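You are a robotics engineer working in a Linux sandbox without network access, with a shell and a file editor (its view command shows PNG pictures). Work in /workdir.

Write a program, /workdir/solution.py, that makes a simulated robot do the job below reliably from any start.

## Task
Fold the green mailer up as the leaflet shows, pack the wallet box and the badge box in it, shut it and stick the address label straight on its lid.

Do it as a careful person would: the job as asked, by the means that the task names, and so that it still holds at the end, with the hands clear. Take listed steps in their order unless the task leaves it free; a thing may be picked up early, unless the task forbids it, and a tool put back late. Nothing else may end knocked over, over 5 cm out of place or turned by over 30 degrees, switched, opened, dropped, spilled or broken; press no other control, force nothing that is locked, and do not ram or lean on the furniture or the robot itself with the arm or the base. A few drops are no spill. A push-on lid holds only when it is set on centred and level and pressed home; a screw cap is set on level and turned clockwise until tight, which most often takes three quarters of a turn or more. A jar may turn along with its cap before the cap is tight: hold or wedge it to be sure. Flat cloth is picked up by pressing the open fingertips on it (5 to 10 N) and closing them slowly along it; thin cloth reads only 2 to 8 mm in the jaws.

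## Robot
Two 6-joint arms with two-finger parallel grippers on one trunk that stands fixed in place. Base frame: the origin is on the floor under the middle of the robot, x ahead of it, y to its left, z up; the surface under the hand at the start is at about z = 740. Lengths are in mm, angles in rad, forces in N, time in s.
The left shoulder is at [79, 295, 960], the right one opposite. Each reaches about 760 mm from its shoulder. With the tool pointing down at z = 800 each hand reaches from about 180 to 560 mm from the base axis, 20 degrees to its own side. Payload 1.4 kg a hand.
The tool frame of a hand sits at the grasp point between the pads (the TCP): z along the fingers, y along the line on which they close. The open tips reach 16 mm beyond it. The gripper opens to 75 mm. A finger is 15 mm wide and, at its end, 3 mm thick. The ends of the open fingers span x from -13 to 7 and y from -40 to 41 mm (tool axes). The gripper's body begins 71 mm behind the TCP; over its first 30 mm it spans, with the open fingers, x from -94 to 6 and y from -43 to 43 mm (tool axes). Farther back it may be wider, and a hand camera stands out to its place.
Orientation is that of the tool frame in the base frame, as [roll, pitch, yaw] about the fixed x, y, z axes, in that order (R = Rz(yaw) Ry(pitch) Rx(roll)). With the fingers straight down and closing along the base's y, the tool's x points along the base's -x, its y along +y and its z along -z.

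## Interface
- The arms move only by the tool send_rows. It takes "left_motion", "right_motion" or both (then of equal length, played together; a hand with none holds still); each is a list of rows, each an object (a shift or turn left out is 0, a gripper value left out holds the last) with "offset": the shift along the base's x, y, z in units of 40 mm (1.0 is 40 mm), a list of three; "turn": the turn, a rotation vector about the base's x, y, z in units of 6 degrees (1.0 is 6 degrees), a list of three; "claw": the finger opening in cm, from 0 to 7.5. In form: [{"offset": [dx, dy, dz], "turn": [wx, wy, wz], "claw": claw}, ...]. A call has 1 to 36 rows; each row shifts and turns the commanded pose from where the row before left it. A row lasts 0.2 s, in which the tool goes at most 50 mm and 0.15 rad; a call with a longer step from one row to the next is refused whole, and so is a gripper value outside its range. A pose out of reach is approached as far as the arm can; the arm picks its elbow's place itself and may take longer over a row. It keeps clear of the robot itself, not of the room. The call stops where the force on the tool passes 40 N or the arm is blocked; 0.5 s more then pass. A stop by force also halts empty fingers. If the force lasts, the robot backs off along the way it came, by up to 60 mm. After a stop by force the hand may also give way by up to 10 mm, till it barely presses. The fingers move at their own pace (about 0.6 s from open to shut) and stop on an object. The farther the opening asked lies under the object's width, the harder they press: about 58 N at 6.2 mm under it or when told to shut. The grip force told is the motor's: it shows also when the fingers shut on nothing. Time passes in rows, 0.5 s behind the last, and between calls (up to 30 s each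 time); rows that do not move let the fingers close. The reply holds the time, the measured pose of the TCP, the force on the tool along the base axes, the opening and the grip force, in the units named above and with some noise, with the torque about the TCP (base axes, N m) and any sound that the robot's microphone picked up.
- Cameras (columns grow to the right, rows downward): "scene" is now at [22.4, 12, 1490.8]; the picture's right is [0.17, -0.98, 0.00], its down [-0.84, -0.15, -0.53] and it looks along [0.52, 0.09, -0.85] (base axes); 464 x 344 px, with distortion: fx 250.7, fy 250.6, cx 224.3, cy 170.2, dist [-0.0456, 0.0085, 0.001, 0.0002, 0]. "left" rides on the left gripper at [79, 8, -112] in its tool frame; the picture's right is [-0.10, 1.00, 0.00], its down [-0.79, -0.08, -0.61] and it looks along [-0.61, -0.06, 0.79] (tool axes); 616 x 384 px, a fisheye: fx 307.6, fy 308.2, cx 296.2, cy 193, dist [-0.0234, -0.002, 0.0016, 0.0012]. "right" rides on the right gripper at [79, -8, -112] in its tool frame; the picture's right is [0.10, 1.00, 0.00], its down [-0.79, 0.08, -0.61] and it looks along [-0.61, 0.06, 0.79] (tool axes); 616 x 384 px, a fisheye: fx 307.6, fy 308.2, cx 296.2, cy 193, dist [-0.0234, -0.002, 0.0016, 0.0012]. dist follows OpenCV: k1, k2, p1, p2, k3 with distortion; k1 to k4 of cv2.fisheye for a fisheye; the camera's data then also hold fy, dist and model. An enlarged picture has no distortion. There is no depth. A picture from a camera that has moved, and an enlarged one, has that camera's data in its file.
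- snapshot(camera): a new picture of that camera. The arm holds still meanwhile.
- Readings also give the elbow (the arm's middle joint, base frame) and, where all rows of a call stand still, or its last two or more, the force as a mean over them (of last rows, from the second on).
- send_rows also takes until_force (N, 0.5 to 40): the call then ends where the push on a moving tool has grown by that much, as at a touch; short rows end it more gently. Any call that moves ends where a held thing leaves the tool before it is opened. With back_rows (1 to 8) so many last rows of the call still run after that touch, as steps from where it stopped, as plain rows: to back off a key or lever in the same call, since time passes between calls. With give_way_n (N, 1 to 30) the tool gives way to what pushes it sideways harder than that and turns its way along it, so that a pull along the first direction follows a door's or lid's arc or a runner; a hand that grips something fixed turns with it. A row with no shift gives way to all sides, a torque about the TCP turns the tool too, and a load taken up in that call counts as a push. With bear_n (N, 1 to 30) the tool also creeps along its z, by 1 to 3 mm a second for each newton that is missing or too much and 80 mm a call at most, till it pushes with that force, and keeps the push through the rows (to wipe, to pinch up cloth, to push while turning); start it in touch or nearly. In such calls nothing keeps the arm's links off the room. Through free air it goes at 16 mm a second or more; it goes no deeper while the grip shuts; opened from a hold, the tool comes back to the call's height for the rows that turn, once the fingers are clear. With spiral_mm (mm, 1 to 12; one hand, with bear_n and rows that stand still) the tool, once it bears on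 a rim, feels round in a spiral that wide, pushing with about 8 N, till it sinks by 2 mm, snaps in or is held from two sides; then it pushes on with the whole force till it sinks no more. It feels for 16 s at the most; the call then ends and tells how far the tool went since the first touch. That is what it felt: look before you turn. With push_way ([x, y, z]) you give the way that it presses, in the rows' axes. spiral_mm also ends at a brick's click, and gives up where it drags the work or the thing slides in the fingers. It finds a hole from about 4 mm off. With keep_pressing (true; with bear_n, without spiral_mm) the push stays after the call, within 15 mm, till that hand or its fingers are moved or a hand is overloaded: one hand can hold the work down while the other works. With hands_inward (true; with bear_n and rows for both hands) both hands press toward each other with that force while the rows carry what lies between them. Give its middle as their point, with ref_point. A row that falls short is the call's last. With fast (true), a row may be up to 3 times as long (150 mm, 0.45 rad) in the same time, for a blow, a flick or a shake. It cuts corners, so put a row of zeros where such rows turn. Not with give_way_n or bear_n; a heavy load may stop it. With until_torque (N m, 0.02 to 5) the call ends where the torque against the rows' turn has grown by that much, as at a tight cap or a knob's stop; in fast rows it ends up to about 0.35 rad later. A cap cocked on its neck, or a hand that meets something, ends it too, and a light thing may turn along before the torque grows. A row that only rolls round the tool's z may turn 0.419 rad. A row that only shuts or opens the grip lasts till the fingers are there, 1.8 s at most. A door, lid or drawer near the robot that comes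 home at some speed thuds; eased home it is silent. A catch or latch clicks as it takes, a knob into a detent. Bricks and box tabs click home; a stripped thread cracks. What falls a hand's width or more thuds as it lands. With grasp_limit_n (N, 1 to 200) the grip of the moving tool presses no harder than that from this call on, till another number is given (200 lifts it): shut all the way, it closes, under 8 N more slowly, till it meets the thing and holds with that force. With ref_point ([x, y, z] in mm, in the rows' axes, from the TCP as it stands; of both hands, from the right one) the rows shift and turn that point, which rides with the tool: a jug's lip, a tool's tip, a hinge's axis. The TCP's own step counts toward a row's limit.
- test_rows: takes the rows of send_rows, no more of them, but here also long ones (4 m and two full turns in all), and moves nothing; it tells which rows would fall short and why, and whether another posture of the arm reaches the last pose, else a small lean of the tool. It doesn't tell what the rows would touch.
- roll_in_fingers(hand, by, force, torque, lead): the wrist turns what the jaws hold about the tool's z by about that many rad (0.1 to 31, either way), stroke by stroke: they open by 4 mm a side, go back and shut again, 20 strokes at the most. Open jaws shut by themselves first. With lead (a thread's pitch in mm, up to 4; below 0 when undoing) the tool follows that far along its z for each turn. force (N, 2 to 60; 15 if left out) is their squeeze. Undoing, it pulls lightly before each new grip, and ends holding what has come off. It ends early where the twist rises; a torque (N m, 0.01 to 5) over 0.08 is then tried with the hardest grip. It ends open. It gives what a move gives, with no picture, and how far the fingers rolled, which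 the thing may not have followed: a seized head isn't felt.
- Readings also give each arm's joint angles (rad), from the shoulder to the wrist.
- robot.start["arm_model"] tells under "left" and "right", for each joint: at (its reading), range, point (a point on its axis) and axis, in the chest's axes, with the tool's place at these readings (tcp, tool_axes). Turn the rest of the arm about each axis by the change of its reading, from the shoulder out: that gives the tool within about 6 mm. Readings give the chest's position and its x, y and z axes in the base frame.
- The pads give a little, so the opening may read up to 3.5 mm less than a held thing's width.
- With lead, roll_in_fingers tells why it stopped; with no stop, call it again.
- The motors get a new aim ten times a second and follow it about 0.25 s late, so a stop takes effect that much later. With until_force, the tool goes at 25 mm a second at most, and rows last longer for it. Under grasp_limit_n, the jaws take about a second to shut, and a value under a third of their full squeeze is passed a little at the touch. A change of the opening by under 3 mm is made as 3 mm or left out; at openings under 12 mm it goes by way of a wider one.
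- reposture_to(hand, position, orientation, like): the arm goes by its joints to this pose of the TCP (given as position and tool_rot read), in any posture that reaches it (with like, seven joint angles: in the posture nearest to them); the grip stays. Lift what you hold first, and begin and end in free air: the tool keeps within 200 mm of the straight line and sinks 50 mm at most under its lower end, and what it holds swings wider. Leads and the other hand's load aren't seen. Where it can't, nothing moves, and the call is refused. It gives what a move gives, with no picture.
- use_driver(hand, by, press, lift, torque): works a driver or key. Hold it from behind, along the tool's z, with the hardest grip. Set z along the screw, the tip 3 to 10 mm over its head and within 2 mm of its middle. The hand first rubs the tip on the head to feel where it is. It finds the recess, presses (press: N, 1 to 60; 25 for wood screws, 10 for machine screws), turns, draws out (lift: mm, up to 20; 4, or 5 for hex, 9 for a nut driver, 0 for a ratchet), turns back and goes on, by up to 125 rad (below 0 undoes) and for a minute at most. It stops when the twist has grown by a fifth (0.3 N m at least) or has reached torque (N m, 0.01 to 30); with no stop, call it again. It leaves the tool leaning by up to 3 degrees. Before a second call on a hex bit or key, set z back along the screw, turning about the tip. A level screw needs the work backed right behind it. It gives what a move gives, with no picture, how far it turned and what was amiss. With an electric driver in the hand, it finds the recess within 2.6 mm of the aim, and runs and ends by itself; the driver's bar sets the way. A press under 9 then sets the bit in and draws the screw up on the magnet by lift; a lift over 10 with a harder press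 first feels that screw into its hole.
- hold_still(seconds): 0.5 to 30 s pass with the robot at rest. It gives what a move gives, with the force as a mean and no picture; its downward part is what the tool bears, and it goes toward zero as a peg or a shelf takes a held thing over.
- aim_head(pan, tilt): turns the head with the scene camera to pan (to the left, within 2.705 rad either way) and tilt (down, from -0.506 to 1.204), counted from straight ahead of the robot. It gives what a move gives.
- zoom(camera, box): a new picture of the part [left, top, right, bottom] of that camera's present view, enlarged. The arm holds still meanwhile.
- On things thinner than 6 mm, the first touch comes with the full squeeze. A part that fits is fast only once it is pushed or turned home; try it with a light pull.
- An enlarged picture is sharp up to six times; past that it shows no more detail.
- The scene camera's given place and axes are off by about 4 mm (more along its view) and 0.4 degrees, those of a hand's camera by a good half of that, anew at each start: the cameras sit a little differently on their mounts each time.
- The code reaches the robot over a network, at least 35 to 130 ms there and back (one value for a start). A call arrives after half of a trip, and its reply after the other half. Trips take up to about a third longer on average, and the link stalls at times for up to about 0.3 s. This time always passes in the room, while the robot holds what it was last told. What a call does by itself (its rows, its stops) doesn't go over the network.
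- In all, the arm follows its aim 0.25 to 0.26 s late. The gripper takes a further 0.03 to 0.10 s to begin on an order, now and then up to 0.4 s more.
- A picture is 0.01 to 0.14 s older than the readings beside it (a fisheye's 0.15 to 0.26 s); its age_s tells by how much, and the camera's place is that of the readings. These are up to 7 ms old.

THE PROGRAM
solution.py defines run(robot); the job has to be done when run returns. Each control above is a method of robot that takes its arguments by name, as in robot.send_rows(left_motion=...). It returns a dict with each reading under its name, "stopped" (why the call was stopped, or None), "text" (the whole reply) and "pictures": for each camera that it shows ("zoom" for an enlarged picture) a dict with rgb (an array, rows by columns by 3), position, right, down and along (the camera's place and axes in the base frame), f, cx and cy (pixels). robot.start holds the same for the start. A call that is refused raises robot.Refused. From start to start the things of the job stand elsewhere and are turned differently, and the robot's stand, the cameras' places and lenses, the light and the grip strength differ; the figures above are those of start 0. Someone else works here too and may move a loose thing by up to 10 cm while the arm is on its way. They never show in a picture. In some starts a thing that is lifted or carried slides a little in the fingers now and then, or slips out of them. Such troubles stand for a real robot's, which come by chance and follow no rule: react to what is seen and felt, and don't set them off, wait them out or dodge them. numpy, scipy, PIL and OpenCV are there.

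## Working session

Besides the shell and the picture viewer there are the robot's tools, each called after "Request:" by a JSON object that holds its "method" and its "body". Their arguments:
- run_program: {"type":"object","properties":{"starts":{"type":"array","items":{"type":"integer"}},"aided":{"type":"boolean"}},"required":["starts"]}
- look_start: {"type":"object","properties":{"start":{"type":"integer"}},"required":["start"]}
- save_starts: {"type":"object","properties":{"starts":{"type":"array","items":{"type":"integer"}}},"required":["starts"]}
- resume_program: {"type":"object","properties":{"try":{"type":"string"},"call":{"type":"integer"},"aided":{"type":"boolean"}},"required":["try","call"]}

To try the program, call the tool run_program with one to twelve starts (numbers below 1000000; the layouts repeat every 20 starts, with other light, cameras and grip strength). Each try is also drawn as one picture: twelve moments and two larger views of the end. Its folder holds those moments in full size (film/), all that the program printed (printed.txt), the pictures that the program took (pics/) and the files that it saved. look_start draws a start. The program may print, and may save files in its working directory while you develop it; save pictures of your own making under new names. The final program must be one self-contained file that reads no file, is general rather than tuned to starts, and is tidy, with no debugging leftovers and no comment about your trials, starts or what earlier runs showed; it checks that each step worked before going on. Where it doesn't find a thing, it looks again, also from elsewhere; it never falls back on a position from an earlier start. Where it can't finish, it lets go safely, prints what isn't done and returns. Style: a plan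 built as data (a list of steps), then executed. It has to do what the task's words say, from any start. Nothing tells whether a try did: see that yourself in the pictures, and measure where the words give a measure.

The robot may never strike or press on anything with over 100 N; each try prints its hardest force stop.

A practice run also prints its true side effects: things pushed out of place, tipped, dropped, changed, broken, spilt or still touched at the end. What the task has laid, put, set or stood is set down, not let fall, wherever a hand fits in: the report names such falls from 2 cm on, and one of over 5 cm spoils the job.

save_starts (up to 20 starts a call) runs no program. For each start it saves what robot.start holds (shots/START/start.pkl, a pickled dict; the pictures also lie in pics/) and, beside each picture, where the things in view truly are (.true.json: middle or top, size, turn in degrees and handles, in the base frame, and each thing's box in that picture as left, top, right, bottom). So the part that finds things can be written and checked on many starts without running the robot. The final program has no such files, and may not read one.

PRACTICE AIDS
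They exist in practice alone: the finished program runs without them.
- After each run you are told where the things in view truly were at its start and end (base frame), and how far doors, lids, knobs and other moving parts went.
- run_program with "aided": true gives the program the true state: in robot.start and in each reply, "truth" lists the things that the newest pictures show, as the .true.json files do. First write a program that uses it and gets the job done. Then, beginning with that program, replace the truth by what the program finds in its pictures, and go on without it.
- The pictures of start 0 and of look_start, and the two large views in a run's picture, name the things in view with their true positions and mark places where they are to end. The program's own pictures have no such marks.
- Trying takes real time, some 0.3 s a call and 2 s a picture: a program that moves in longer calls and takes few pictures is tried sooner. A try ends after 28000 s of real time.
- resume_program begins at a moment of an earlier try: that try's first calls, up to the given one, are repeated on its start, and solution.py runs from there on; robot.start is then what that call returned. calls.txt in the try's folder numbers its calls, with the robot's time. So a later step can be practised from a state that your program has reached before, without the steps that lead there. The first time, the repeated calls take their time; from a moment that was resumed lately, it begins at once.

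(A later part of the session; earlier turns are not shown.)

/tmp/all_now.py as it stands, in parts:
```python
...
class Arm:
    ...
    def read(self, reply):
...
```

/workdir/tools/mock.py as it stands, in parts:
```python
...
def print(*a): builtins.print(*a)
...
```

View /tmp/m901.png

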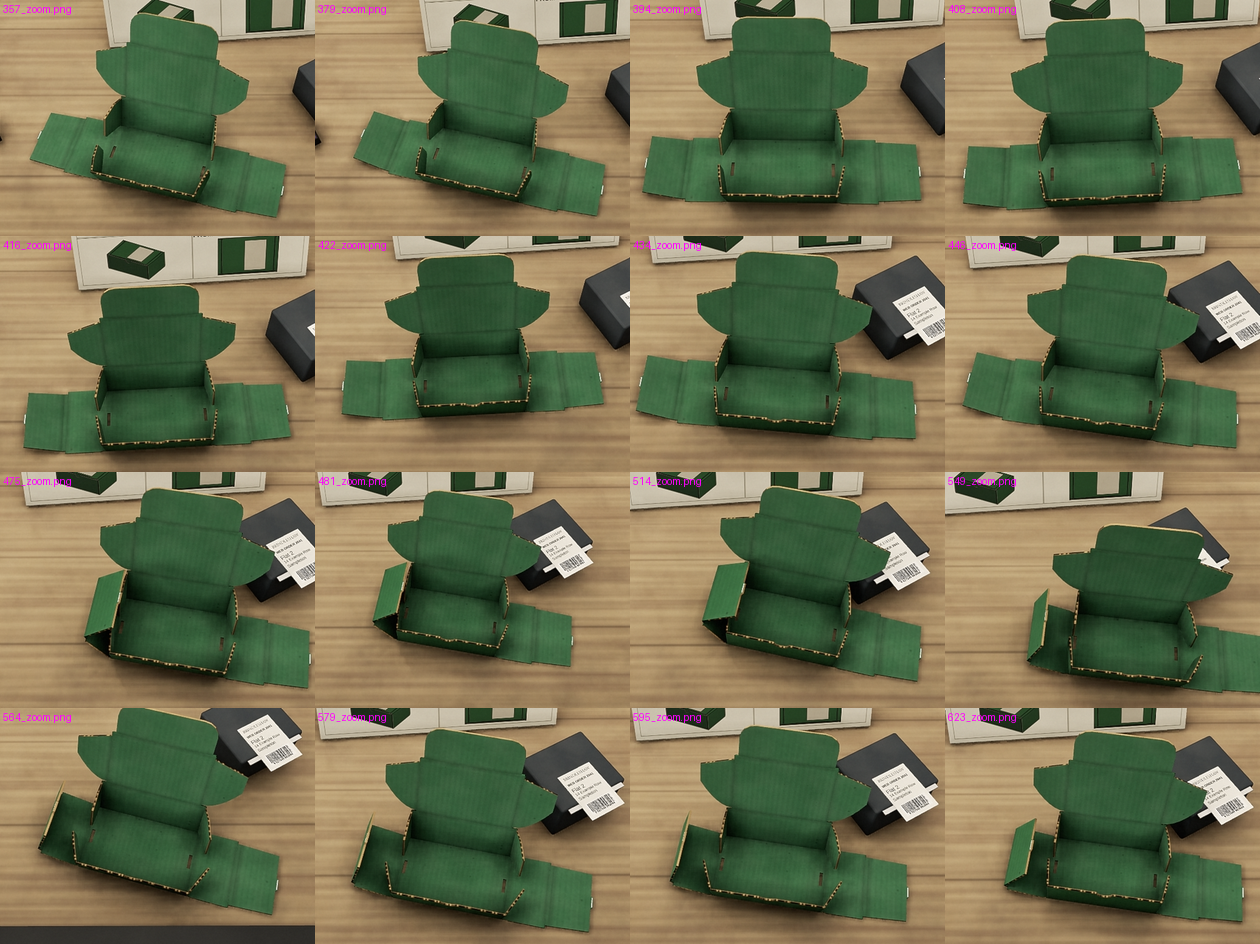

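```bash
cd /workdir; cat dev/e_fold.py
```

```text
# ---------------------------------------------------------------- folding

def reach_of(panel):
    """How far a panel reaches from its crease."""
    _, outline, at, out = PANELS[panel]
    return ((outline - at[:2]) @ out[:2]).max()


class Straddle:
    """The jaws set across a crease. Places are given outward from the crease and above the table."""

    def __init__(self, mailer, panel, station, lean, face):
        _, _, at, out = PANELS[panel]
        along = np.cross(out, UP)
        self.rot = mailer.place[:3, :3] @ turn(out, lean) @ pointing(face=face * along)
        self.foot, self.out = carry(mailer.place, at * (1, 1, 0) + station * np.abs(along)), mailer.way(out)
        self.inner, self.reach = -np.sign(self.rot[:, 1] @ self.out), reach_of(panel)

    def tool(self, outward, height, roll, width):
        """The pose with the inner fingertip at a place and the hand rolled inward by so many degrees."""
        rot = turn(np.cross(self.out, UP), roll) @ self.rot
        place = self.foot + outward * self.out + (height + 5.5 * abs(rot[2, 0])) * UP
        return holding(rot, TIP + (0, self.inner * width / 2, 0), place)


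def straddles(hands, side, panel, stations, path, shapes=None, touched=(*PANELS, "table"), other=None):
    """The ways to set the jaws across a crease, each with its ease, the best first."""
    ways = [Straddle(hands.mailer, panel, station, lean, face)
            for station in stations for lean in range(-50, 51, 10) for face in (1, -1)]
    tools, widths = np.array([[mark.tool for mark in path(way)] for way in ways]), [m.claw for m in path(ways[0])]
    scores = hands.rate(side, tools, widths, shapes, touched, other)
    merit = np.minimum(scores, 1.1) + [-0.6 * way.rot[2, 2] for way in ways]
    return [(merit[i], scores[i], ways[i]) for i in np.argsort(-merit)]


BEHIND = 7


def crease_path(way, roll):
    return [Mark(way.tool(-BEHIND, CARD + up, r, 70), 70)
            for up, r in ((30, 6), (0, -2), (0, roll / 2), (0, roll), (30, roll))]


def crease(hands, side, way, roll, spare):
    """Press behind the crease with one fingertip, feel for the panel's edge with the other and roll it up.

    Short strokes come first. They lift the edge off the table, and bring the fingertip so near the crease that the
    jaws span the panel and just so much to spare."""
    rig, arm, behind = hands.rig, hands.arms[side], BEHIND
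    wide, tight = min(way.reach + 18, 75), way.reach - 12

    def set_at(tilt, width, claw=None, rows=1, force=20):
        tool = way.tool(-behind, CARD, tilt, width)
        return Mark(tool, claw, -min(force, strongest(arm, tool)) * UP - 0.1 * force * way.out, rows)

    def set_down():
        rig.move({side: [way.tool(-behind, CARD + 8, 6, wide)]}, step=12)
        rig.settle(side, 2.5, 2)
        rig.move({side: [set_at(6, wide, rows=2, force=3), set_at(6, wide, rows=4)]}, step=8)

    def catches(tilt):
        rig.move({side: [set_at(tilt + 2, wide, wide, 3), set_at(tilt, wide, rows=2),
                         set_at(tilt, way.reach + 5, tight, 9)]}, slips=1, grasp_limit_n=5)
        return arm.width > tight + 3

    def roll_up(tilt, angle, seconds):
        rig.move({side: [set_at(r, arm.width) for r in np.linspace(tilt, angle, 5)]}, step=7, slips=1, grasp_limit_n=6)
        kept = arm.width > tight + 5
        rig.wait(seconds if kept else 0.5)
        release = [Mark(arm.aim, 75, 0.6 * arm.wanted), set_at(angle, 75, rows=2, force=0)]
        back = [Mark(way.tool(-behind, CARD + 8, r, wide), wide) for r in np.linspace(angle, 6, 4)]
        rig.move({side: release + back}, step=15, slips=1)
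        return kept

    hands.travel(side, way.tool(-behind, CARD + 28, 6, wide), wide)
    tilt, nearest = 3.5, np.inf
    for stroke in range(4):
        set_down()
        tilt = next((tilt for tilt in np.arange(tilt, -6, -1.5) if catches(tilt)), None)
        if tilt is None or not catches(tilt - 2):
            raise Trouble("the fingertip doesn't find the edge of the card")
        astray = arm.width - way.reach - spare
        nearest = min(nearest, astray)
        full = stroke == 3 or (stroke > 0 and nearest < 2)
        if roll_up(tilt - 2, *((roll, 9) if full else (20, 2))) and full:
            return
        behind -= np.clip(0.9 * astray, -5, 5)
        tilt -= full


def lift_edge(hands, panel, stations, roll, spare=4):
    """Bend a flat panel up far enough for a finger to get under it. The outer fingertip has to stay on the table."""
    options, roll = [], roll - 0.8 * max(hands.mailer.angles[panel], 0)
    for side in SIDES:
        for merit, score, way in straddles(hands, side, panel, stations, lambda way: crease_path(way, roll))[:12]:
            force = np.mean([strongest(hands.arms[side], mark.tool).clip(0, 22)
                             for mark in crease_path(way, roll)[1:4:2]])
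            inside = (way.foot[0] + 70 * way.out[0] - hands.near - 10) / 20
            options.append((merit + force / 11 + min(inside, 1), min(score, inside, (force - 12) / 8), side, way))
    _, score, side, way = max(options, key=lambda option: option[0])
    hands.need(score, f"get under the {panel}")
    hands.draw_back(OTHER[side])
    crease(hands, side, way, roll, spare)
    hands.rig.move({side: [way.tool(-BEHIND, 45, 6, 75)]})
    hands.mailer = hands.mailer.folded({panel: 0.5 * (roll + hands.mailer.angles[panel])})


def push(hands, side, stages, spots, what, seconds=9, back=1, width=0):
    """One hand holds the base down while the other pushes through the stages, waits, and goes part of the way back."""
    holder, shapes = OTHER[side], [stage.mailer for stage in stages]
    tools, score = hands.lay_out(side, stages)
    hold, room = hands.find_hold(holder, spots, shapes, filling(hands.arms[side], tools), width)
    if room < 0.8:
        hold, room = hands.find_hold(holder, spots, shapes, np.array([[*stage.tip, 25] for stage in stages]), width)
        tools, score = hands.lay_out(side, stages, filling(hands.arms[holder], hold.tool, width))
    hands.need(min(score, room), what)
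    hold_down(hands, holder, hold)
    hands.travel(side, tools[0])
    marks = [Mark(tool, force=1.5 * stage.way) for tool, stage in zip(tools[1:-back], stages[1:])]
    hands.rig.move({side: marks}, step=9)
    hands.rig.wait(seconds)
    hands.rig.move({side: list(tools[-back:])}, step=15)
    hands.mailer = stages[-1].mailer


def on_panel(mailer, angles, panel, x, y, off=0.0, **more):
    """The stage in which the fingertips push on a panel's outer face, or stand off from it."""
    shape = mailer.folded(angles)
    return Stage(shape.at(panel, x, y, -off), shape.way(UP, panel), shape, **more)


def hold_down(hands, side, hold):
    """Press the mailer down with a hand, unless it does so there already."""
    arm = hands.arms[side]
    pressing = np.linalg.norm(arm.wanted) > 5
    if not pressing or np.linalg.norm(gap(arm.aim, hold.tool)) > 0.01:
        if pressing:
            hands.let_go(side)
        if ease(arm, raised(hold.tool, 25)[None], hold.claw, [], other=hands.filled(OTHER[side]))[0] < 1:
            hands.draw_back(OTHER[side])
        hands.press(side, hold)


# For each wall: the tab by which it is swung, where that is pinched, the slants to try, and the push per 100 degrees.
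SWINGS = {"back wall": ("wing", (96, 168), np.arange(-15, 46, 7.5), 2.4),
          "front wall": ("front ear", (98, -84), -np.arange(15, 61, 7.5), 2.4)}


def plan_swing(hands, side, wall, end):
    """The best way in which a hand goes to a tab, swings the wall over to an angle and back, and leaves."""
    m, way = hands.mailer, WAY[side]
    tab, (x, y), slants, _ = SWINGS[wall]
    tab, start, fingers = f"{side} {tab}", max(m.angles[wall], 5), turn(UP, way * slants) @ (-way, 0, 0)
    grasps = np.concatenate([hand((way * x, y, CARD / 2), fingers, face * np.cross(fingers, UP)) for face in (1, -1)])
    shapes = [m.folded({wall: a, "lid": 0, tab: 0}) for a in np.r_[np.linspace(start, end, 8), 0.8 * end, 0.6 * end]]
    steep = max(m.angles[tab] - 22, 0) * (start < 30)
    firsts = (20 + steep / 2 if start < 30 else m.angles[tab]) + np.array([0, 10, 20])
    bends = product(firsts, (0, -10, 10) if wall == "back wall" else (0, -10), (-10, -20, -30))
    swings = np.concatenate([
        np.stack([shape.folded({tab: np.interp(shape.angles[wall], (start, 88, 142), bend)}).frames[tab] @ grasps
                  for shape in shapes], 1) for bend in bends])
    rots, spot = swings[:, :1, :3, :3], m.at(tab, way * x, y)
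    lowest = spot[2] - np.abs(rots[..., 2, :2]) @ (5.5, 20.5)
    astride = holding(rots, TIP, spot + np.maximum(TABLE + 3 - lowest, 0)[..., None] * UP)
    outside = pose(38 * unit(np.tan(np.radians(steep)) * UP - unit(rots[..., 2] * (1, 1, 0)))) @ astride
    paths = np.concatenate([raised(outside, 25), outside, astride, swings, swings[:, -1:] @ pose((0, 0, -55))], 1)
    scores = np.minimum(hands.rate(side, paths[:, :2], 36), hands.rate(
        side, paths[:, 1:], [36, 36] + [0] * 10 + [30], [m, m, *shapes, shapes[-1]], (tab, PANELS[tab][0])))
    best = (np.minimum(scores, 1.1) - np.linspace(0, 0.05, len(scores))).argmax()
    return scores[best], paths[best], shapes


def swing_wall(hands, wall):
    """Pinch a tab that stands off the table and swing its wall far over, so that it springs back to nearly upright."""
    tab, (x, y) = SWINGS[wall][:2]
    sides = [side for side in SIDES if hands.mailer.at(f"{side} {tab}", WAY[side] * x, y)[2] > TABLE + 7] or ["left"]
    for end in (142, 134, 125, 105, 80):
        plans = [(*plan_swing(hands, side, wall, end), side) for side in sides]
        score, path, shapes, side = max(plans, key=lambda plan: plan[0])
        if score > 0.5:
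            break
    hold, room = hands.find_hold(OTHER[side], on_side_wall(-WAY[side]), shapes, filling(hands.arms[side], path), 66)
    hands.need(min(score, room, (end - 70) / 72, (end - hands.mailer.angles[wall] / 0.6) / 25), f"swing the {wall} up")
    hold_down(hands, OTHER[side], hold)
    hands.travel(side, path[0], claw=36)
    lifts = [Mark(tool, force=(0.5 + SWINGS[wall][3] * shape.angles[wall] / 100) * shape.way(UP, wall))
             for tool, shape in zip(path[4:-3], shapes[1:])]
    hands.rig.move({side: [path[1], path[2], Mark(path[3], 0, rows=5), *lifts]}, step=9, grasp_limit_n=45)
    hands.rig.wait(10)
    hands.rig.move({side: [*path[-3:-1], Mark(path[-2], 30, rows=3), path[-1]]}, step=12)
    hands.mailer = shapes[-1]


def on_side_wall(way):
    return [(way * x, y) for x, y in ((165, 0), (175, 0), (187, 0))]


def fold_ear(hands, side, end):
    m, ear, way, sign = hands.mailer, f"{side} {end} ear", WAY[side], -1 if end == "front" else 1
    start = m.angles[ear]
    onward = [(a, 0) for a in (30, 60, 85, 105, 125) if a > start + 10]
    steps = [(start, 18), (start, 2), *onward, (105, 4), (75, 18)]
    reached = np.maximum.accumulate([a for a, _ in steps])
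    wall = f"{end} wall"
    stages = [on_panel(m, {ear: a, wall: m.angles[wall] - np.interp(a, (85, 125), (0, 6))}, ear,
                       way * 116, sign * np.interp(far, (30, 85, 125), (67, 72, 67)), off)
              for (a, off), far in zip(steps, reached)]
    spots = [(-way * x, y) for x in (25, 45, 5) for y in (0, -20, 20)]
    push(hands, side, stages, spots, f"fold the {ear}", back=2)


def bear_on_ears(hands, side, *ends):
    """Lay the fingers' edges on one or both ears of a side and draw them down and toward the middle.

    That stands their walls upright, which brings the ears' tops below the fold of the side walls."""
    m, way, both = hands.mailer, WAY[side], len(ends) > 1
    ears = {f"{side} {end} ear": -1 if end == "front" else 1 for end in ends}
    upright = {f"{end} wall": 92 for end in ends} | {ear: max(m.angles[ear], 84) for ear in ears}
    shapes = [m.folded({f"{side} wing": -10})] * 3 + [m.folded(upright | {f"{side} wing": -20})] * 2
    spots = np.array([[shape.at(ear, way * 109, sign * 103.4) for ear, sign in ears.items()] for shape in shapes])
    widths = (np.linalg.norm(spots[:, -1] - spots[:, 0], axis=1) - (6, 6, 6, 8, 20)).clip(0, 75)
    onward = (0, 0, 0, 1, 4) if both else -sum(ears.values()) * np.array([0, 0, 1, 3, 9])
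    places = spots.mean(1) + m.way(np.c_[np.zeros(5), onward, (22, 0, 0, 0, -3)])
    leans = [(45, 1, (-12, 0, 7.5)), (35, 1, (-7, 0, 13))] + [(lean, face, TIP) for lean in (0, 15) for face in (1, -1)]
    paths = np.array([holding(m.place[:3, :3] @ turn((0, 1, 0), way * lean) @ pointing(face=(-way * face, 0, 0)),
                              edge, places) for lean, face, edge in leans])
    scores = hands.rate(side, paths, widths, shapes, tuple(ears), hands.filled(OTHER[side]))
    best = (np.minimum(scores, 0.8) - np.linspace(0, 0.2, len(leans))).argmax()
    hands.need(scores[best], "stand the walls up")
    forces = np.minimum((5, 14, 14, 14) if both else (4, 9, 9, 7), strongest(hands.arms[side], paths[best, -1]))
    hands.travel(side, paths[best, 0], widths[0])
    hands.rig.settle(side, 3, 2)
    marks = [Mark(tool, width, -force * UP, 4, True) for tool, width, force in zip(paths[best, 1:], widths[1:], forces)]
    hands.rig.move({side: marks}, step=6, slips=2, grasp_limit_n=30)
    hands.mailer = shapes[-1].folded({f"{side} wing": m.angles[f"{side} wing"]})


def tip_wall(hands, end):
    """Folding its ears leaves a wall leaning back, by the friction in its crease. Tip it upright once."""
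    bear_on_ears(hands, "right", end)
    hands.rig.wait(3)
    hands.let_go("right", 35)
    hands.mailer = hands.mailer.folded({f"{end} wall": 80})


# The way of the jaws that close a side. Each mark holds the inner fingertip's place (outward from the outer wall's
# crease and above the table), the hand's tilt, the opening, and the push downward and inward.
# The fingertip doesn't slide on the card under load, so it keeps its distance from the crease that is to fold.
WALL_UNDER = [(140, 16, 50, 0, 0, 0), (127, 7, 50, 0, 0, 0), (108, 7, 50, 0, 0, 0), (104, 20, 50, 0, 0, 0),
              (97, 39, 50, 0, 0, 0), (79, 67, 48, 10, 0, 0), (48, 91, 46, 20, 0, 0.5), (4, 103, 44, 20, 0, 1),
              (50, 90, 46, 20, 0, 0)]
WALL_BEHIND = [(90, 58, 48, 20, 0, 0), (66, 40, 50, 20, 0, 0), (48, 61, 48, 30, 0, 0.5), (22, 75, 46, 44, 0, 1)]
# Pushed close above the wall's top and drawn away from it, it is this that folds, and not the inner wall.
WALL_OVER = [(-8, 77, 46, 50, 0, 2), (-18, 76, 44, 52, 1, 3.5), (-27, 73, 40, 54, 2.5, 3), (-35, 68, 35, 56, 3, 2),
             (-42, 62, 30, 58, 3.5, 0.5), (-39, 69, 33, 56, 2, 0)]
# The flat of the finger folds the wall's top as far as it goes; its spring then drives the tab down into the slot.
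WALL_IRON = [(-30, 67, 45, 46, 1, 2), (-21, 61, 55, 39, 2, 2), (-21, 56, 55, 39, 6, 2), (-21, 50, 55, 39, 18, 2),
             (-22, 48, 55, 41, 22, 1)]
WALL_EASE = [(-21, 66, 55, 41, 0, 0), (-21, 72, 55, 41, 0, 0), (-21, 71, 55, 41, 1, 0)]
WALL_DOWN = [(-28, 52, 35, 37, 2, 2), (-33, 40, 10, 35, 2, 1), (-33, 28, 0, 35, 3, 0), (-22, 22, 0, 24, 2, 0),
             (-14, 18, 0, 16, 2, 0), (-8.5, 14, 0, 0, 3, 0)]
WALL_AGAIN = [(-11, 13, 0, 14, 1, 0), (-8.5, 12, 0, 0, 3, 0)]
WALL_UP = [(-14, 13, 0, 16, 0, 0), (-25, 24, 0, 27, 0, 1), (-35, 46, 12, 38, 0, 2), (-37, 63, 32, 46, 0, 2)]
WALL_OFF = [(-22, 58, 55, 41, 0, 0), (-22, 74, 55, 58, 0, 0), (8, 105, 50, 58, 0, 0)]


def wall_marks(way, path, hardest=0):
    return [Mark(way.tool(x, z, -tilt, width or 10), width, -min(down, hardest) * UP - inward * way.out,
                 1 + 2 * bool(down), bool(width)) for x, z, tilt, width, down, inward in path]


def side_walls(side):
    return [f"{side} {name}" for name in ("outer wall", "wall top", "inner wall")]


def closed_side(side):
    return (*side_walls(side), f"{side} front ear", f"{side} back ear")


def tuck_ears(hands, side):
    """Push both ears of a side far in with the open fingers, or they would jam the rising wall."""
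    m, way, ears = hands.mailer, WAY[side], [f"{side} front ear", f"{side} back ear"]
    start = min(m.angles[ear] for ear in ears)
    moments = [(start, start - 25, 30), (start, start - 15, 0), (90, 90, 0), (115, 115, 0), (140, 140, 0), (90, 80, 0),
               (85, 70, 30)]
    shapes = [m.folded(dict.fromkeys(ears, angle)) for angle, _, _ in moments]
    ends = np.array([[m.folded({ear: angle}).at(ear, way * 114, y, -4) + height * UP for ear, y in zip(ears, (-72, 72))]
                     for _, angle, height in moments])
    widths = np.linalg.norm(ends[:, 1] - ends[:, 0], axis=1).clip(30, 55) - 2
    paths = np.array([holding(m.place[:3, :3] @ turn((1, 0, 0), slant) @ turn((0, 1, 0), way * lean)
                              @ pointing(face=(way * face, 0, 0)), TIP, ends.mean(1))
                      for slant in (0, 6) for lean, face in ((46, 1), (40, 1), (35, -1), (45, -1), (25, -1))])
    scores = hands.rate(side, paths, widths, shapes, ears, hands.filled(OTHER[side]))
    best = (np.minimum(scores, 0.8) - np.linspace(0, 0.1, len(paths))).argmax()
    hands.need(scores[best], f"push the {side} ears in")
    marks = [Mark(tool, width, m.way((-way * push, 0, 0)), gradual=True)
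             for tool, width, push in zip(paths[best], widths, (0, 0, 1, 2, 3, 0, 0))]
    hands.travel(side, marks[0].tool, widths[0])
    hands.rig.move({side: marks[1:5]}, step=8, grasp_limit_n=25)
    hands.rig.wait(9)
    hands.rig.move({side: marks[5:]}, step=8)
    hands.mailer = shapes[-1]


def on_wall_top(mailer, side):
    """Poses that bear on the top of a closed side wall: with the fingers' sloping edge, and then with their tips."""
    way = WAY[side]
    leans = [(45, 1, (-12, 0, 7.5)), (35, 1, (-7, 0, 13))] + [(lean, face, TIP) for lean in (15, 0) for face in (1, -1)]
    return np.array([holding(mailer.place[:3, :3] @ turn(UP, yaw) @ turn((0, 1, 0), way * lean)
                             @ pointing(face=(-way * face, 0, 0)), edge, mailer.at("base", way * 78, -7, 62))
                     for lean, face, edge in leans for yaw in (0, -25, 25)])


def wall_hold(hands, side, other):
    """The best pose in which to bear on a closed side wall, and its ease."""
    tools = on_wall_top(hands.mailer, side)
    scores = hands.rate(side, np.stack([raised(tools, 25), tools], 1), 0, touched=closed_side(side), other=other)
    best = (np.minimum(scores, 0.8) - np.linspace(0, 0.2, len(scores))).argmax()
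    return Mark(tools[best], 0), scores[best]


def squared(side):
    return dict.fromkeys((*closed_side(side), "front wall", "back wall"), 89)


def close_side(hands, side):
    """Close a side, which is done when its tab has clicked. A wall that stays upright only lacks a push on its top."""
    rig, rise = hands.rig, hands.mailer.angles[f"{side} outer wall"]
    if rise < 35:
        rig.heard = ""
    elif rise > 80 and "click" not in rig.heard:
        hold, room = wall_hold(hands, side, None)
        hands.need(room, f"press on the {side} wall")
        hands.draw_back(OTHER[side])
        hands.press(side, hold, 15)
        hands.let_go(side)
    try:
        if "click" not in rig.heard:
            roll_wall(hands, side)
    finally:
        if "click" in rig.heard:
            hands.mailer = hands.mailer.folded(squared(side))
            hands.latched |= set(squared(side))


def roll_wall(hands, side):
    """Raise a side wall, fold it over the ears and squeeze it till its tab clicks into the floor."""
    m, rig, holder, walls = hands.mailer, hands.rig, OTHER[side], side_walls(side)
    flat_yet = bool(m.angles[walls[0]] < 35)
    rise = WALL_UNDER * flat_yet + WALL_BEHIND + WALL_OVER
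    shut, whole = m.folded(squared(side) | {f"{side} wing": -15}), rise + WALL_IRON + WALL_DOWN + WALL_OFF
    spots = [(-WAY[side] * x, y) for x in (25, 10, 40, 55) for y in (0, -20, 20)]
    shapes, options = [m] * (len(rise) - 7) + [shut] * (len(whole) - len(rise) + 7), []
    second = m.angles[f"{holder} outer wall"] > 80
    for _, score, way in straddles(hands, side, walls[0], (0, -10, 10), lambda way: wall_marks(way, whole),
                                   shapes, (*closed_side(side), "table", "base"))[:8]:
        marks = wall_marks(way, whole[len(rise) - 8:])
        filled = np.vstack([filling(hands.arms[side], *mark[:2]) for mark in marks])
        hold, room = wall_hold(hands, holder, filled) if second else hands.find_hold(holder, spots, [m], filled)
        hardest = 1.1 * strongest(hands.arms[side], wall_marks(way, WALL_IRON)[-1].tool)
        options.append((min(score, room, (hardest - 14) / 7, 0.9), -len(options), way, hardest, hold))
        if options[-1][0] >= 0.9:
            break
    score, _, way, hardest, hold = max(options, key=lambda option: option[:2])
    hands.need(score, f"close the {side} side")

    def go(path, step=6):
        rig.move({side: wall_marks(way, path, hardest)}, step=step, slips=5, grasp_limit_n=30)

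    def brace():
        hands.mailer = m.folded(dict(zip(walls, (90, 40, 45))))
        hands.let_go(holder)
        bear_on_ears(hands, holder, "front", "back")

    hands.draw_back(side)
    hands.press(holder, hold, 17 if second else 24)
    if second and flat_yet and min(m.angles[ear] for ear in closed_side(side)[3:]) < 83:
        tuck_ears(hands, side)
    hands.travel(side, *wall_marks(way, rise)[0][:2])
    go(rise[1:], 8)
    if not second:
        brace()
    go(WALL_IRON)
    if not second and "click" not in rig.heard and -20 < hands.arms[side].miss()[2] < -1.5:
        # The inner wall has landed on the front wall's edge. Let that lean back till the inner wall is past it.
        hands.let_go(holder)
        hands.press(holder, hands.find_hold(holder, on_side_wall(-WAY[side]), [], hands.filled(side), 66)[0])
        go(WALL_EASE + WALL_IRON[1:3])
        brace()
        go(WALL_IRON[3:])
    for _ in range(3):
        if "click" in rig.heard:
            break
        rig.wait(9)
        go(WALL_DOWN + 2 * WALL_AGAIN + WALL_UP + WALL_IRON)
    go(WALL_OFF, 10)
    hands.mailer = hands.mailer.folded(dict(zip(walls, (55, 50, 65))))
```

```bash
cd /workdir/runs/123_start901; python3 - <<'E'
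import cv2,numpy as np,json
ims=[cv2.resize(cv2.imread(f'pics/{s}_zoom.png')[90:,:330],None,fx=1.9,fy=1.9,interpolation=cv2.INTER_CUBIC) for s in (422,446,475,514)]
cv2.imwrite('/tmp/l901.png',np.vstack([np.hstack(ims[:2]),np.hstack(ims[2:])]))
E
awk '{printf "%s:%.1f%s ", $1, $2-p, ($4=="send_rows"?"":"("$4")"); p=$2}' calls.txt | tr ' ' '\n' | sed -n '360,500p' | tr '\n' ' '; ls film; cat pics/475_zoom.json | tr -d ' \n' | cut -c1-500
```

```text
360:4.0 361:3.6(hold_still) 362:1.5 363:7.3 364:0.0(zoom) 365:12.1 366:3.8 367:3.5(hold_still) 368:1.6 369:4.0 370:0.1(zoom) 371:35.6 372:3.0 373:5.0 374:3.1 375:3.0 376:0.7 377:1.6 378:1.6 379:6.0 380:4.6 381:0.1(zoom) 382:35.1 383:3.0 384:6.4 385:3.0 386:1.1 387:0.8 388:1.6 389:1.5 390:5.3 391:6.4 392:0.0(zoom) 393:18.6 394:2.9 395:5.5 396:7.8 397:7.4 398:1.6 399:8.1 400:1.1 401:3.9 402:4.8 403:9.5(hold_still) 404:7.8 405:8.3 406:3.1 407:9.6(hold_still) 408:7.8 409:7.8 410:3.1 411:9.6(hold_still) 412:8.3 413:8.2 414:3.2 415:2.2 416:5.6 417:2.6 418:6.6 419:0.1(zoom) 420:14.1 421:3.8 422:3.6(hold_still) 423:1.5 424:3.6 425:0.1(zoom) 426:21.4 427:3.0 428:5.0 429:6.4 430:1.5 431:8.0 432:1.3 433:3.8 434:5.1 435:9.5(hold_still) 436:3.8 437:7.9 438:8.3 439:3.3 440:9.6(hold_still) 441:1.5 442:8.0 443:7.7 444:6.7 445:9.5(hold_still) 446:7.9 447:7.8 448:1.8 449:4.2 450:2.2 451:5.4 452:2.4 453:6.4 454:0.8(reposture_to) 455:0.7(reposture_to) 456:0.1(zoom) 457:34.6 458:3.0 459:4.8 460:6.4 461:1.5 462:7.8 463:4.0 464:4.6 465:2.1 466:2.4 467:2.9 468:3.4 469:1.6 470:2.8 471:4.3 472:1.8 473:9.5(hold_still) 474:7.8 475:7.8 476:3.1 477:9.6(hold_still) 478:7.9 479:7.8 480:3.1 481:9.6(hold_still) 482:7.8 483:8.2 484:3.2 485:2.3 486:5.4 487:2.2 488:7.0 489:0.1(zoom) 490:36.4 491:2.9 492:3.9 493:2.9 494:4.2 495:0.8 496:0.7 497:0.8 498:0.9 499:1.6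 500:1.5 00_0s.png
01_40s.png
02_86s.png
03_132s.png
04_238s.png
05_532s.png
06_671s.png
07_938s.png
08_1165s.png
09_1454s.png
10_2061s.png
11_2260s.png
{"position":[20.9,0.1,1488.1],"right":[0.0016,-1.0,0.0],"down":[-0.8689,-0.0014,-0.495],"along":[0.495,0.0008,-0.8689],"f":789.8,"cx":186.2,"cy":170.8,"age_s":0.031}
```

View /tmp/l901.png

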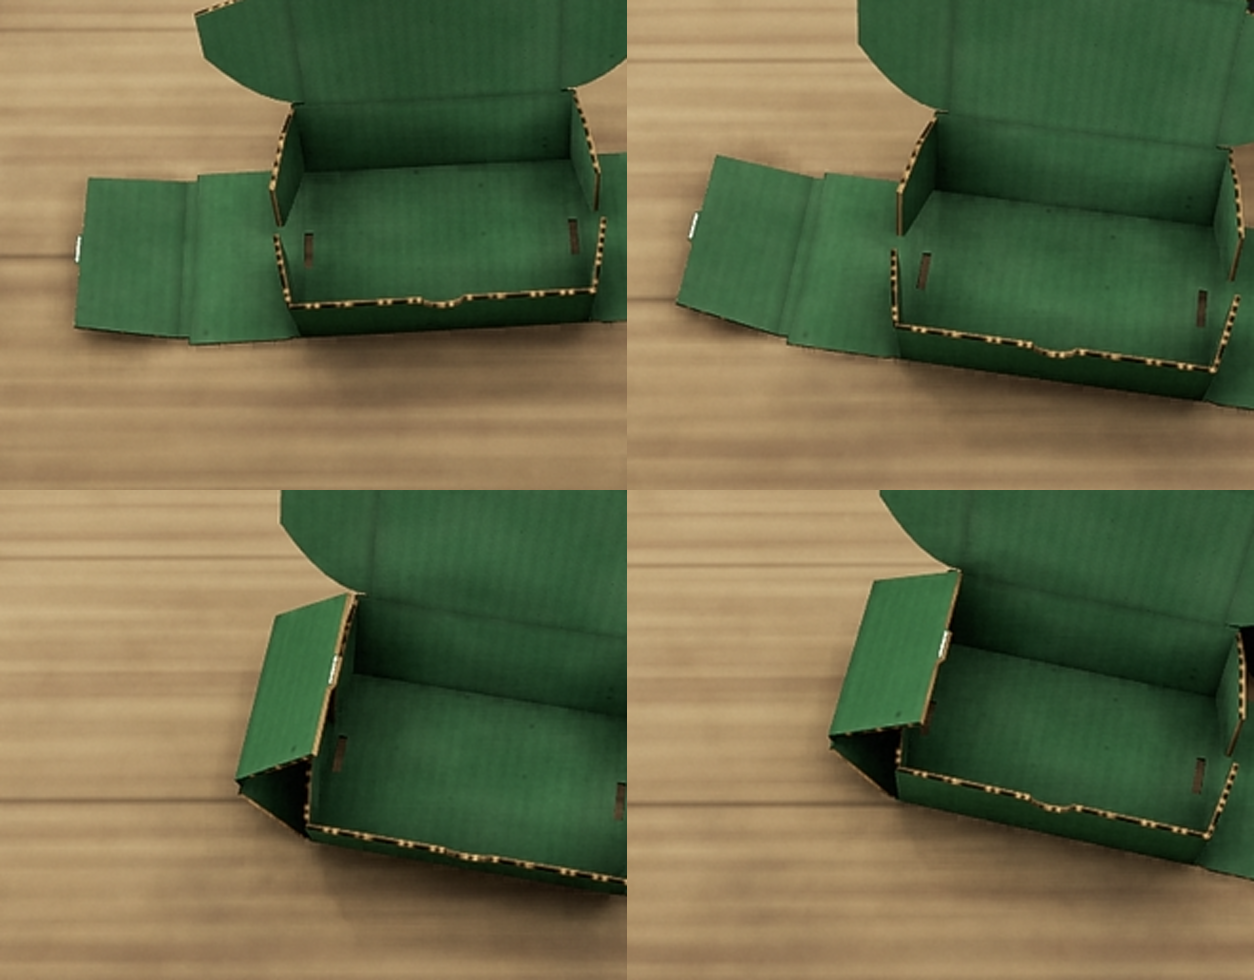

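```bash
cd /workdir; cat > /tmp/t2.py <<'E'
exec(open('/workdir/tools/env2.py').read())
import multiprocessing as mp
def job(s):
    d=f'/workdir/runs/123_start{s}'
    calls=[l.split() for l in open(d+'/calls.txt')]
    kinds=[c[3] for c in calls]; T=np.array([float(c[1]) for c in calls]); dt=np.diff(np.r_[0,T])
    pics=sorted(glob.glob(d+'/pics/*.png')); zp=[p for p in pics if p.endswith('_zoom.png')]
    zc=[i for i,k in enumerate(kinds) if k=='zoom']
    assert len(zp)==len(zc),(len(zp),len(zc))
    # side closings: look for a 'travel, rise' pattern between zooms -> report by duration signature
    out=[]
    for j in range(len(zc)-1):
        seg=range(zc[j]+1,zc[j+1]); sig=[round(dt[i],1) for i in seg]
        if len(sig)>=7 and sum(7.0<x<8.4 for x in sig[1:])>=1 and T[zc[j]]>500 and len(out)<40:
            out.append((os.path.basename(zp[j]),sum(kinds[i]=='hold_still' for i in seg),len(sig),round(T[zc[j]])))
    return s,out
for s in range(900,912): print(*job(s))
E
python3 /tmp/t2.py | cut -c1-700; cat tools/cs.py | head -40
```

```text
900 [('219_zoom.png', 1, 10, 576), ('231_zoom.png', 1, 9, 638), ('255_zoom.png', 1, 12, 740), ('374_zoom.png', 1, 17, 1185), ('418_zoom.png', 0, 13, 1370), ('433_zoom.png', 2, 18, 1440), ('458_zoom.png', 0, 9, 1594), ('470_zoom.png', 0, 13, 1625), ('529_zoom.png', 1, 17, 1802), ('565_zoom.png', 1, 22, 1925), ('649_zoom.png', 0, 18, 2174)]
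901 [('224_zoom.png', 1, 11, 532), ('446_zoom.png', 3, 26, 1335), ('481_zoom.png', 3, 30, 1527), ('514_zoom.png', 3, 32, 1698), ('564_zoom.png', 0, 14, 1956), ('579_zoom.png', 0, 14, 2026), ('595_zoom.png', 3, 26, 2096)]
902 [('233_zoom.png', 0, 13, 533), ('264_zoom.png', 1, 10, 633), ('277_zoom.png', 1, 9, 696), ('311_zoom.png', 1, 9, 863), ('351_zoom.png', 1, 10, 1005), ('433_zoom.png', 1, 21, 1292), ('479_zoom.png', 2, 20, 1465), ('505_zoom.png', 0, 9, 1598), ('517_zoom.png', 0, 8, 1630), ('581_zoom.png', 1, 17, 1828), ('616_zoom.png', 1, 28, 1947), ('659_zoom.png', 0, 14, 2085), ('677_zoom.png', 0, 12, 2140), ('695_zoom.png', 0, 8, 2180), ('707_zoom.png', 0, 18, 2221)]
903 [('236_zoom.png', 1, 10, 524), ('249_zoom.png', 1, 11, 583), ('287_zoom.png', 1, 11, 748), ('316_zoom.png', 1, 9, 844), ('419_zoom.png', 2, 31, 1190), ('486_zoom.png', 3, 22, 1457), ('523_zoom.png', 0, 11, 1625), ('536_zoom.png', 0, 12, 1660), ('633_zoom.png', 1, 27, 1961), ('726_zoom.png', 0, 18, 2222)]
904 [('240_zoom.png', 1, 10, 552), ('253_zoom.png', 1, 9, 611), ('290_zoom.png', 1, 9, 770), ('301_zoom.png', 1, 10, 819), ('407_zoom.png', 1, 26, 1190), ('483_zoom.png', 3, 25, 1483), ('579_zoom.png', 1, 19, 1824), ('619_zoom.png', 1, 29, 1953), ('684_zoom.png', 0, 12, 2159), ('738_zoom.png', 0, 18, 2277)]
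905 [('261_zoom.png', 1, 11, 708), ('338_zoom.png', 1, 17, 992), ('383_zoom.png', 2, 22, 1190), ('420_zoom.png', 0, 11, 1338), ('516_zoom.png', 1, 28, 1634), ('563_zoom.png', 0, 11, 1796), ('615_zoom.png', 0, 18, 1910)]
906 [('237_zoom.png', 1, 9, 653), ('264_zoom.png', 1, 9, 761), ('324_zoom.png', 1, 18, 972), ('381_zoom.png', 3, 22, 1194), ('410_zoom.png', 0, 11, 1351), ('424_zoom.png', 0, 11, 1384), ('522_zoom.png', 1, 30, 1686), ('557_zoom.png', 1, 31, 1779), ('613_zoom.png', 1, 14, 1978), ('632_zoom.png', 1, 14, 2052)]
907 [('254_zoom.png', 1, 10, 702), ('308_zoom.png', 1, 9, 890), ('386_zoom.png', 1, 20, 1189), ('434_zoom.png', 3, 22, 1390), ('458_zoom.png', 0, 10, 1524), ('471_zoom.png', 0, 10, 1558), ('507_zoom.png', 1, 18, 1653), ('567_zoom.png', 1, 20, 1871), ('616_zoom.png', 0, 7, 2047), ('642_zoom.png', 0, 18, 2114)]
908 [('236_zoom.png', 1, 9, 630), ('338_zoom.png', 1, 18, 1006), ('381_zoom.png', 3, 22, 1170), ('406_zoom.png', 0, 12, 1305), ('420_zoom.png', 0, 8, 1339), ('477_zoom.png', 1, 17, 1514), ('517_zoom.png', 1, 15, 1632), ('541_zoom.png', 1, 14, 1715), ('560_zoom.png', 1, 14, 1787), ('579_zoom.png', 1, 23, 1858), ('645_zoom.png', 0, 7, 2064), ('670_zoom.png', 0, 18, 2131)]
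909 [('241_zoom.png', 1, 10, 505), ('254_zoom.png', 1, 10, 564), ('278_zoom.png', 0, 13, 680), ('293_zoom.png', 1, 11, 731), ('343_zoom.png', 1, 9, 933), ('409_zoom.png', 1, 7, 1156), ('433_zoom.png', 1, 19, 1254), ('497_zoom.png', 0, 14, 1516), ('527_zoom.png', 2, 20, 1661), ('553_zoom.png', 0, 10, 1802), ('577_zoom.png', 1, 19, 1867), ('598_zoom.png', 1, 19, 1932), ('680_zoom.png', 1, 20, 2214), ('718_zoom.png', 0, 9, 2356), ('762_zoom.png', 0, 18, 2459)]
910 [('222_zoom.png', 1, 9, 536), ('234_zoom.png', 1, 9, 597), ('245_zoom.png', 1, 9, 650), ('257_zoom.png', 0, 13, 703), ('345_zoom.png', 1, 18, 1036), ('408_zoom.png', 3, 25, 1247), ('436_zoom.png', 0, 10, 1389), ('523_zoom.png', 1, 21, 1621), ('564_zoom.png', 1, 23, 1759), ('620_zoom.png', 0, 9, 1951), ('648_zoom.png', 0, 18, 2016)]
911 [('319_zoom.png', 1, 7, 916), ('334_zoom.png', 2, 23, 975), ('386_zoom.png', 2, 20, 1206), ('409_zoom.png', 0, 11, 1324), ('422_zoom.png', 0, 11, 1360), ('517_zoom.png', 1, 25, 1649), ('597_zoom.png', 0, 18, 1889)]
# close-side stats: python3 tools/cs.py 099 100
import sys,re,glob
for r in sys.argv[1:]:
  for f in sorted(glob.glob(f'/workdir/runs/{r}_start*/log.txt')):
    st={}; cur=None; rows=[]; seen=set()
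    for l in open(f):
        if not l.startswith('SEEN'):
            for k,v in re.findall(r'\b([A-Z]+)=(-?\d+)',l): st[k]=int(v)
        if l.startswith('=='):
            m=re.search(r'close the (\w+)',l); cur=None
            if m and m[1] not in seen: seen.add(m[1]); S=m[1][0].upper(); cur=dict(s=S,go=[],click=None,pre=st.get(S+'IW'),n=l.split()[1]); rows.append(cur)
        if cur is None: continue
        if 'click' in l and cur['click'] is None: cur['click']=len(cur['go'])
        m=re.match(r'(\d+) go (\w) (\S+) m(\S+) f(\S+) w(\d+)',l)
        if m: cur['go'].append(f"{m[3]:>11} m{m[4]:<7} w{m[6]} O{st.get(S+'OW')} T{st.get(S+'WT')} I{st.get(S+'IW')}")
    for c in rows: print(f.split('_start')[1][:3],c['s'],c['n'],'I0=%s'%c['pre'],'|',' | '.join(c['go'][:2]),'| click',c['click'])
```

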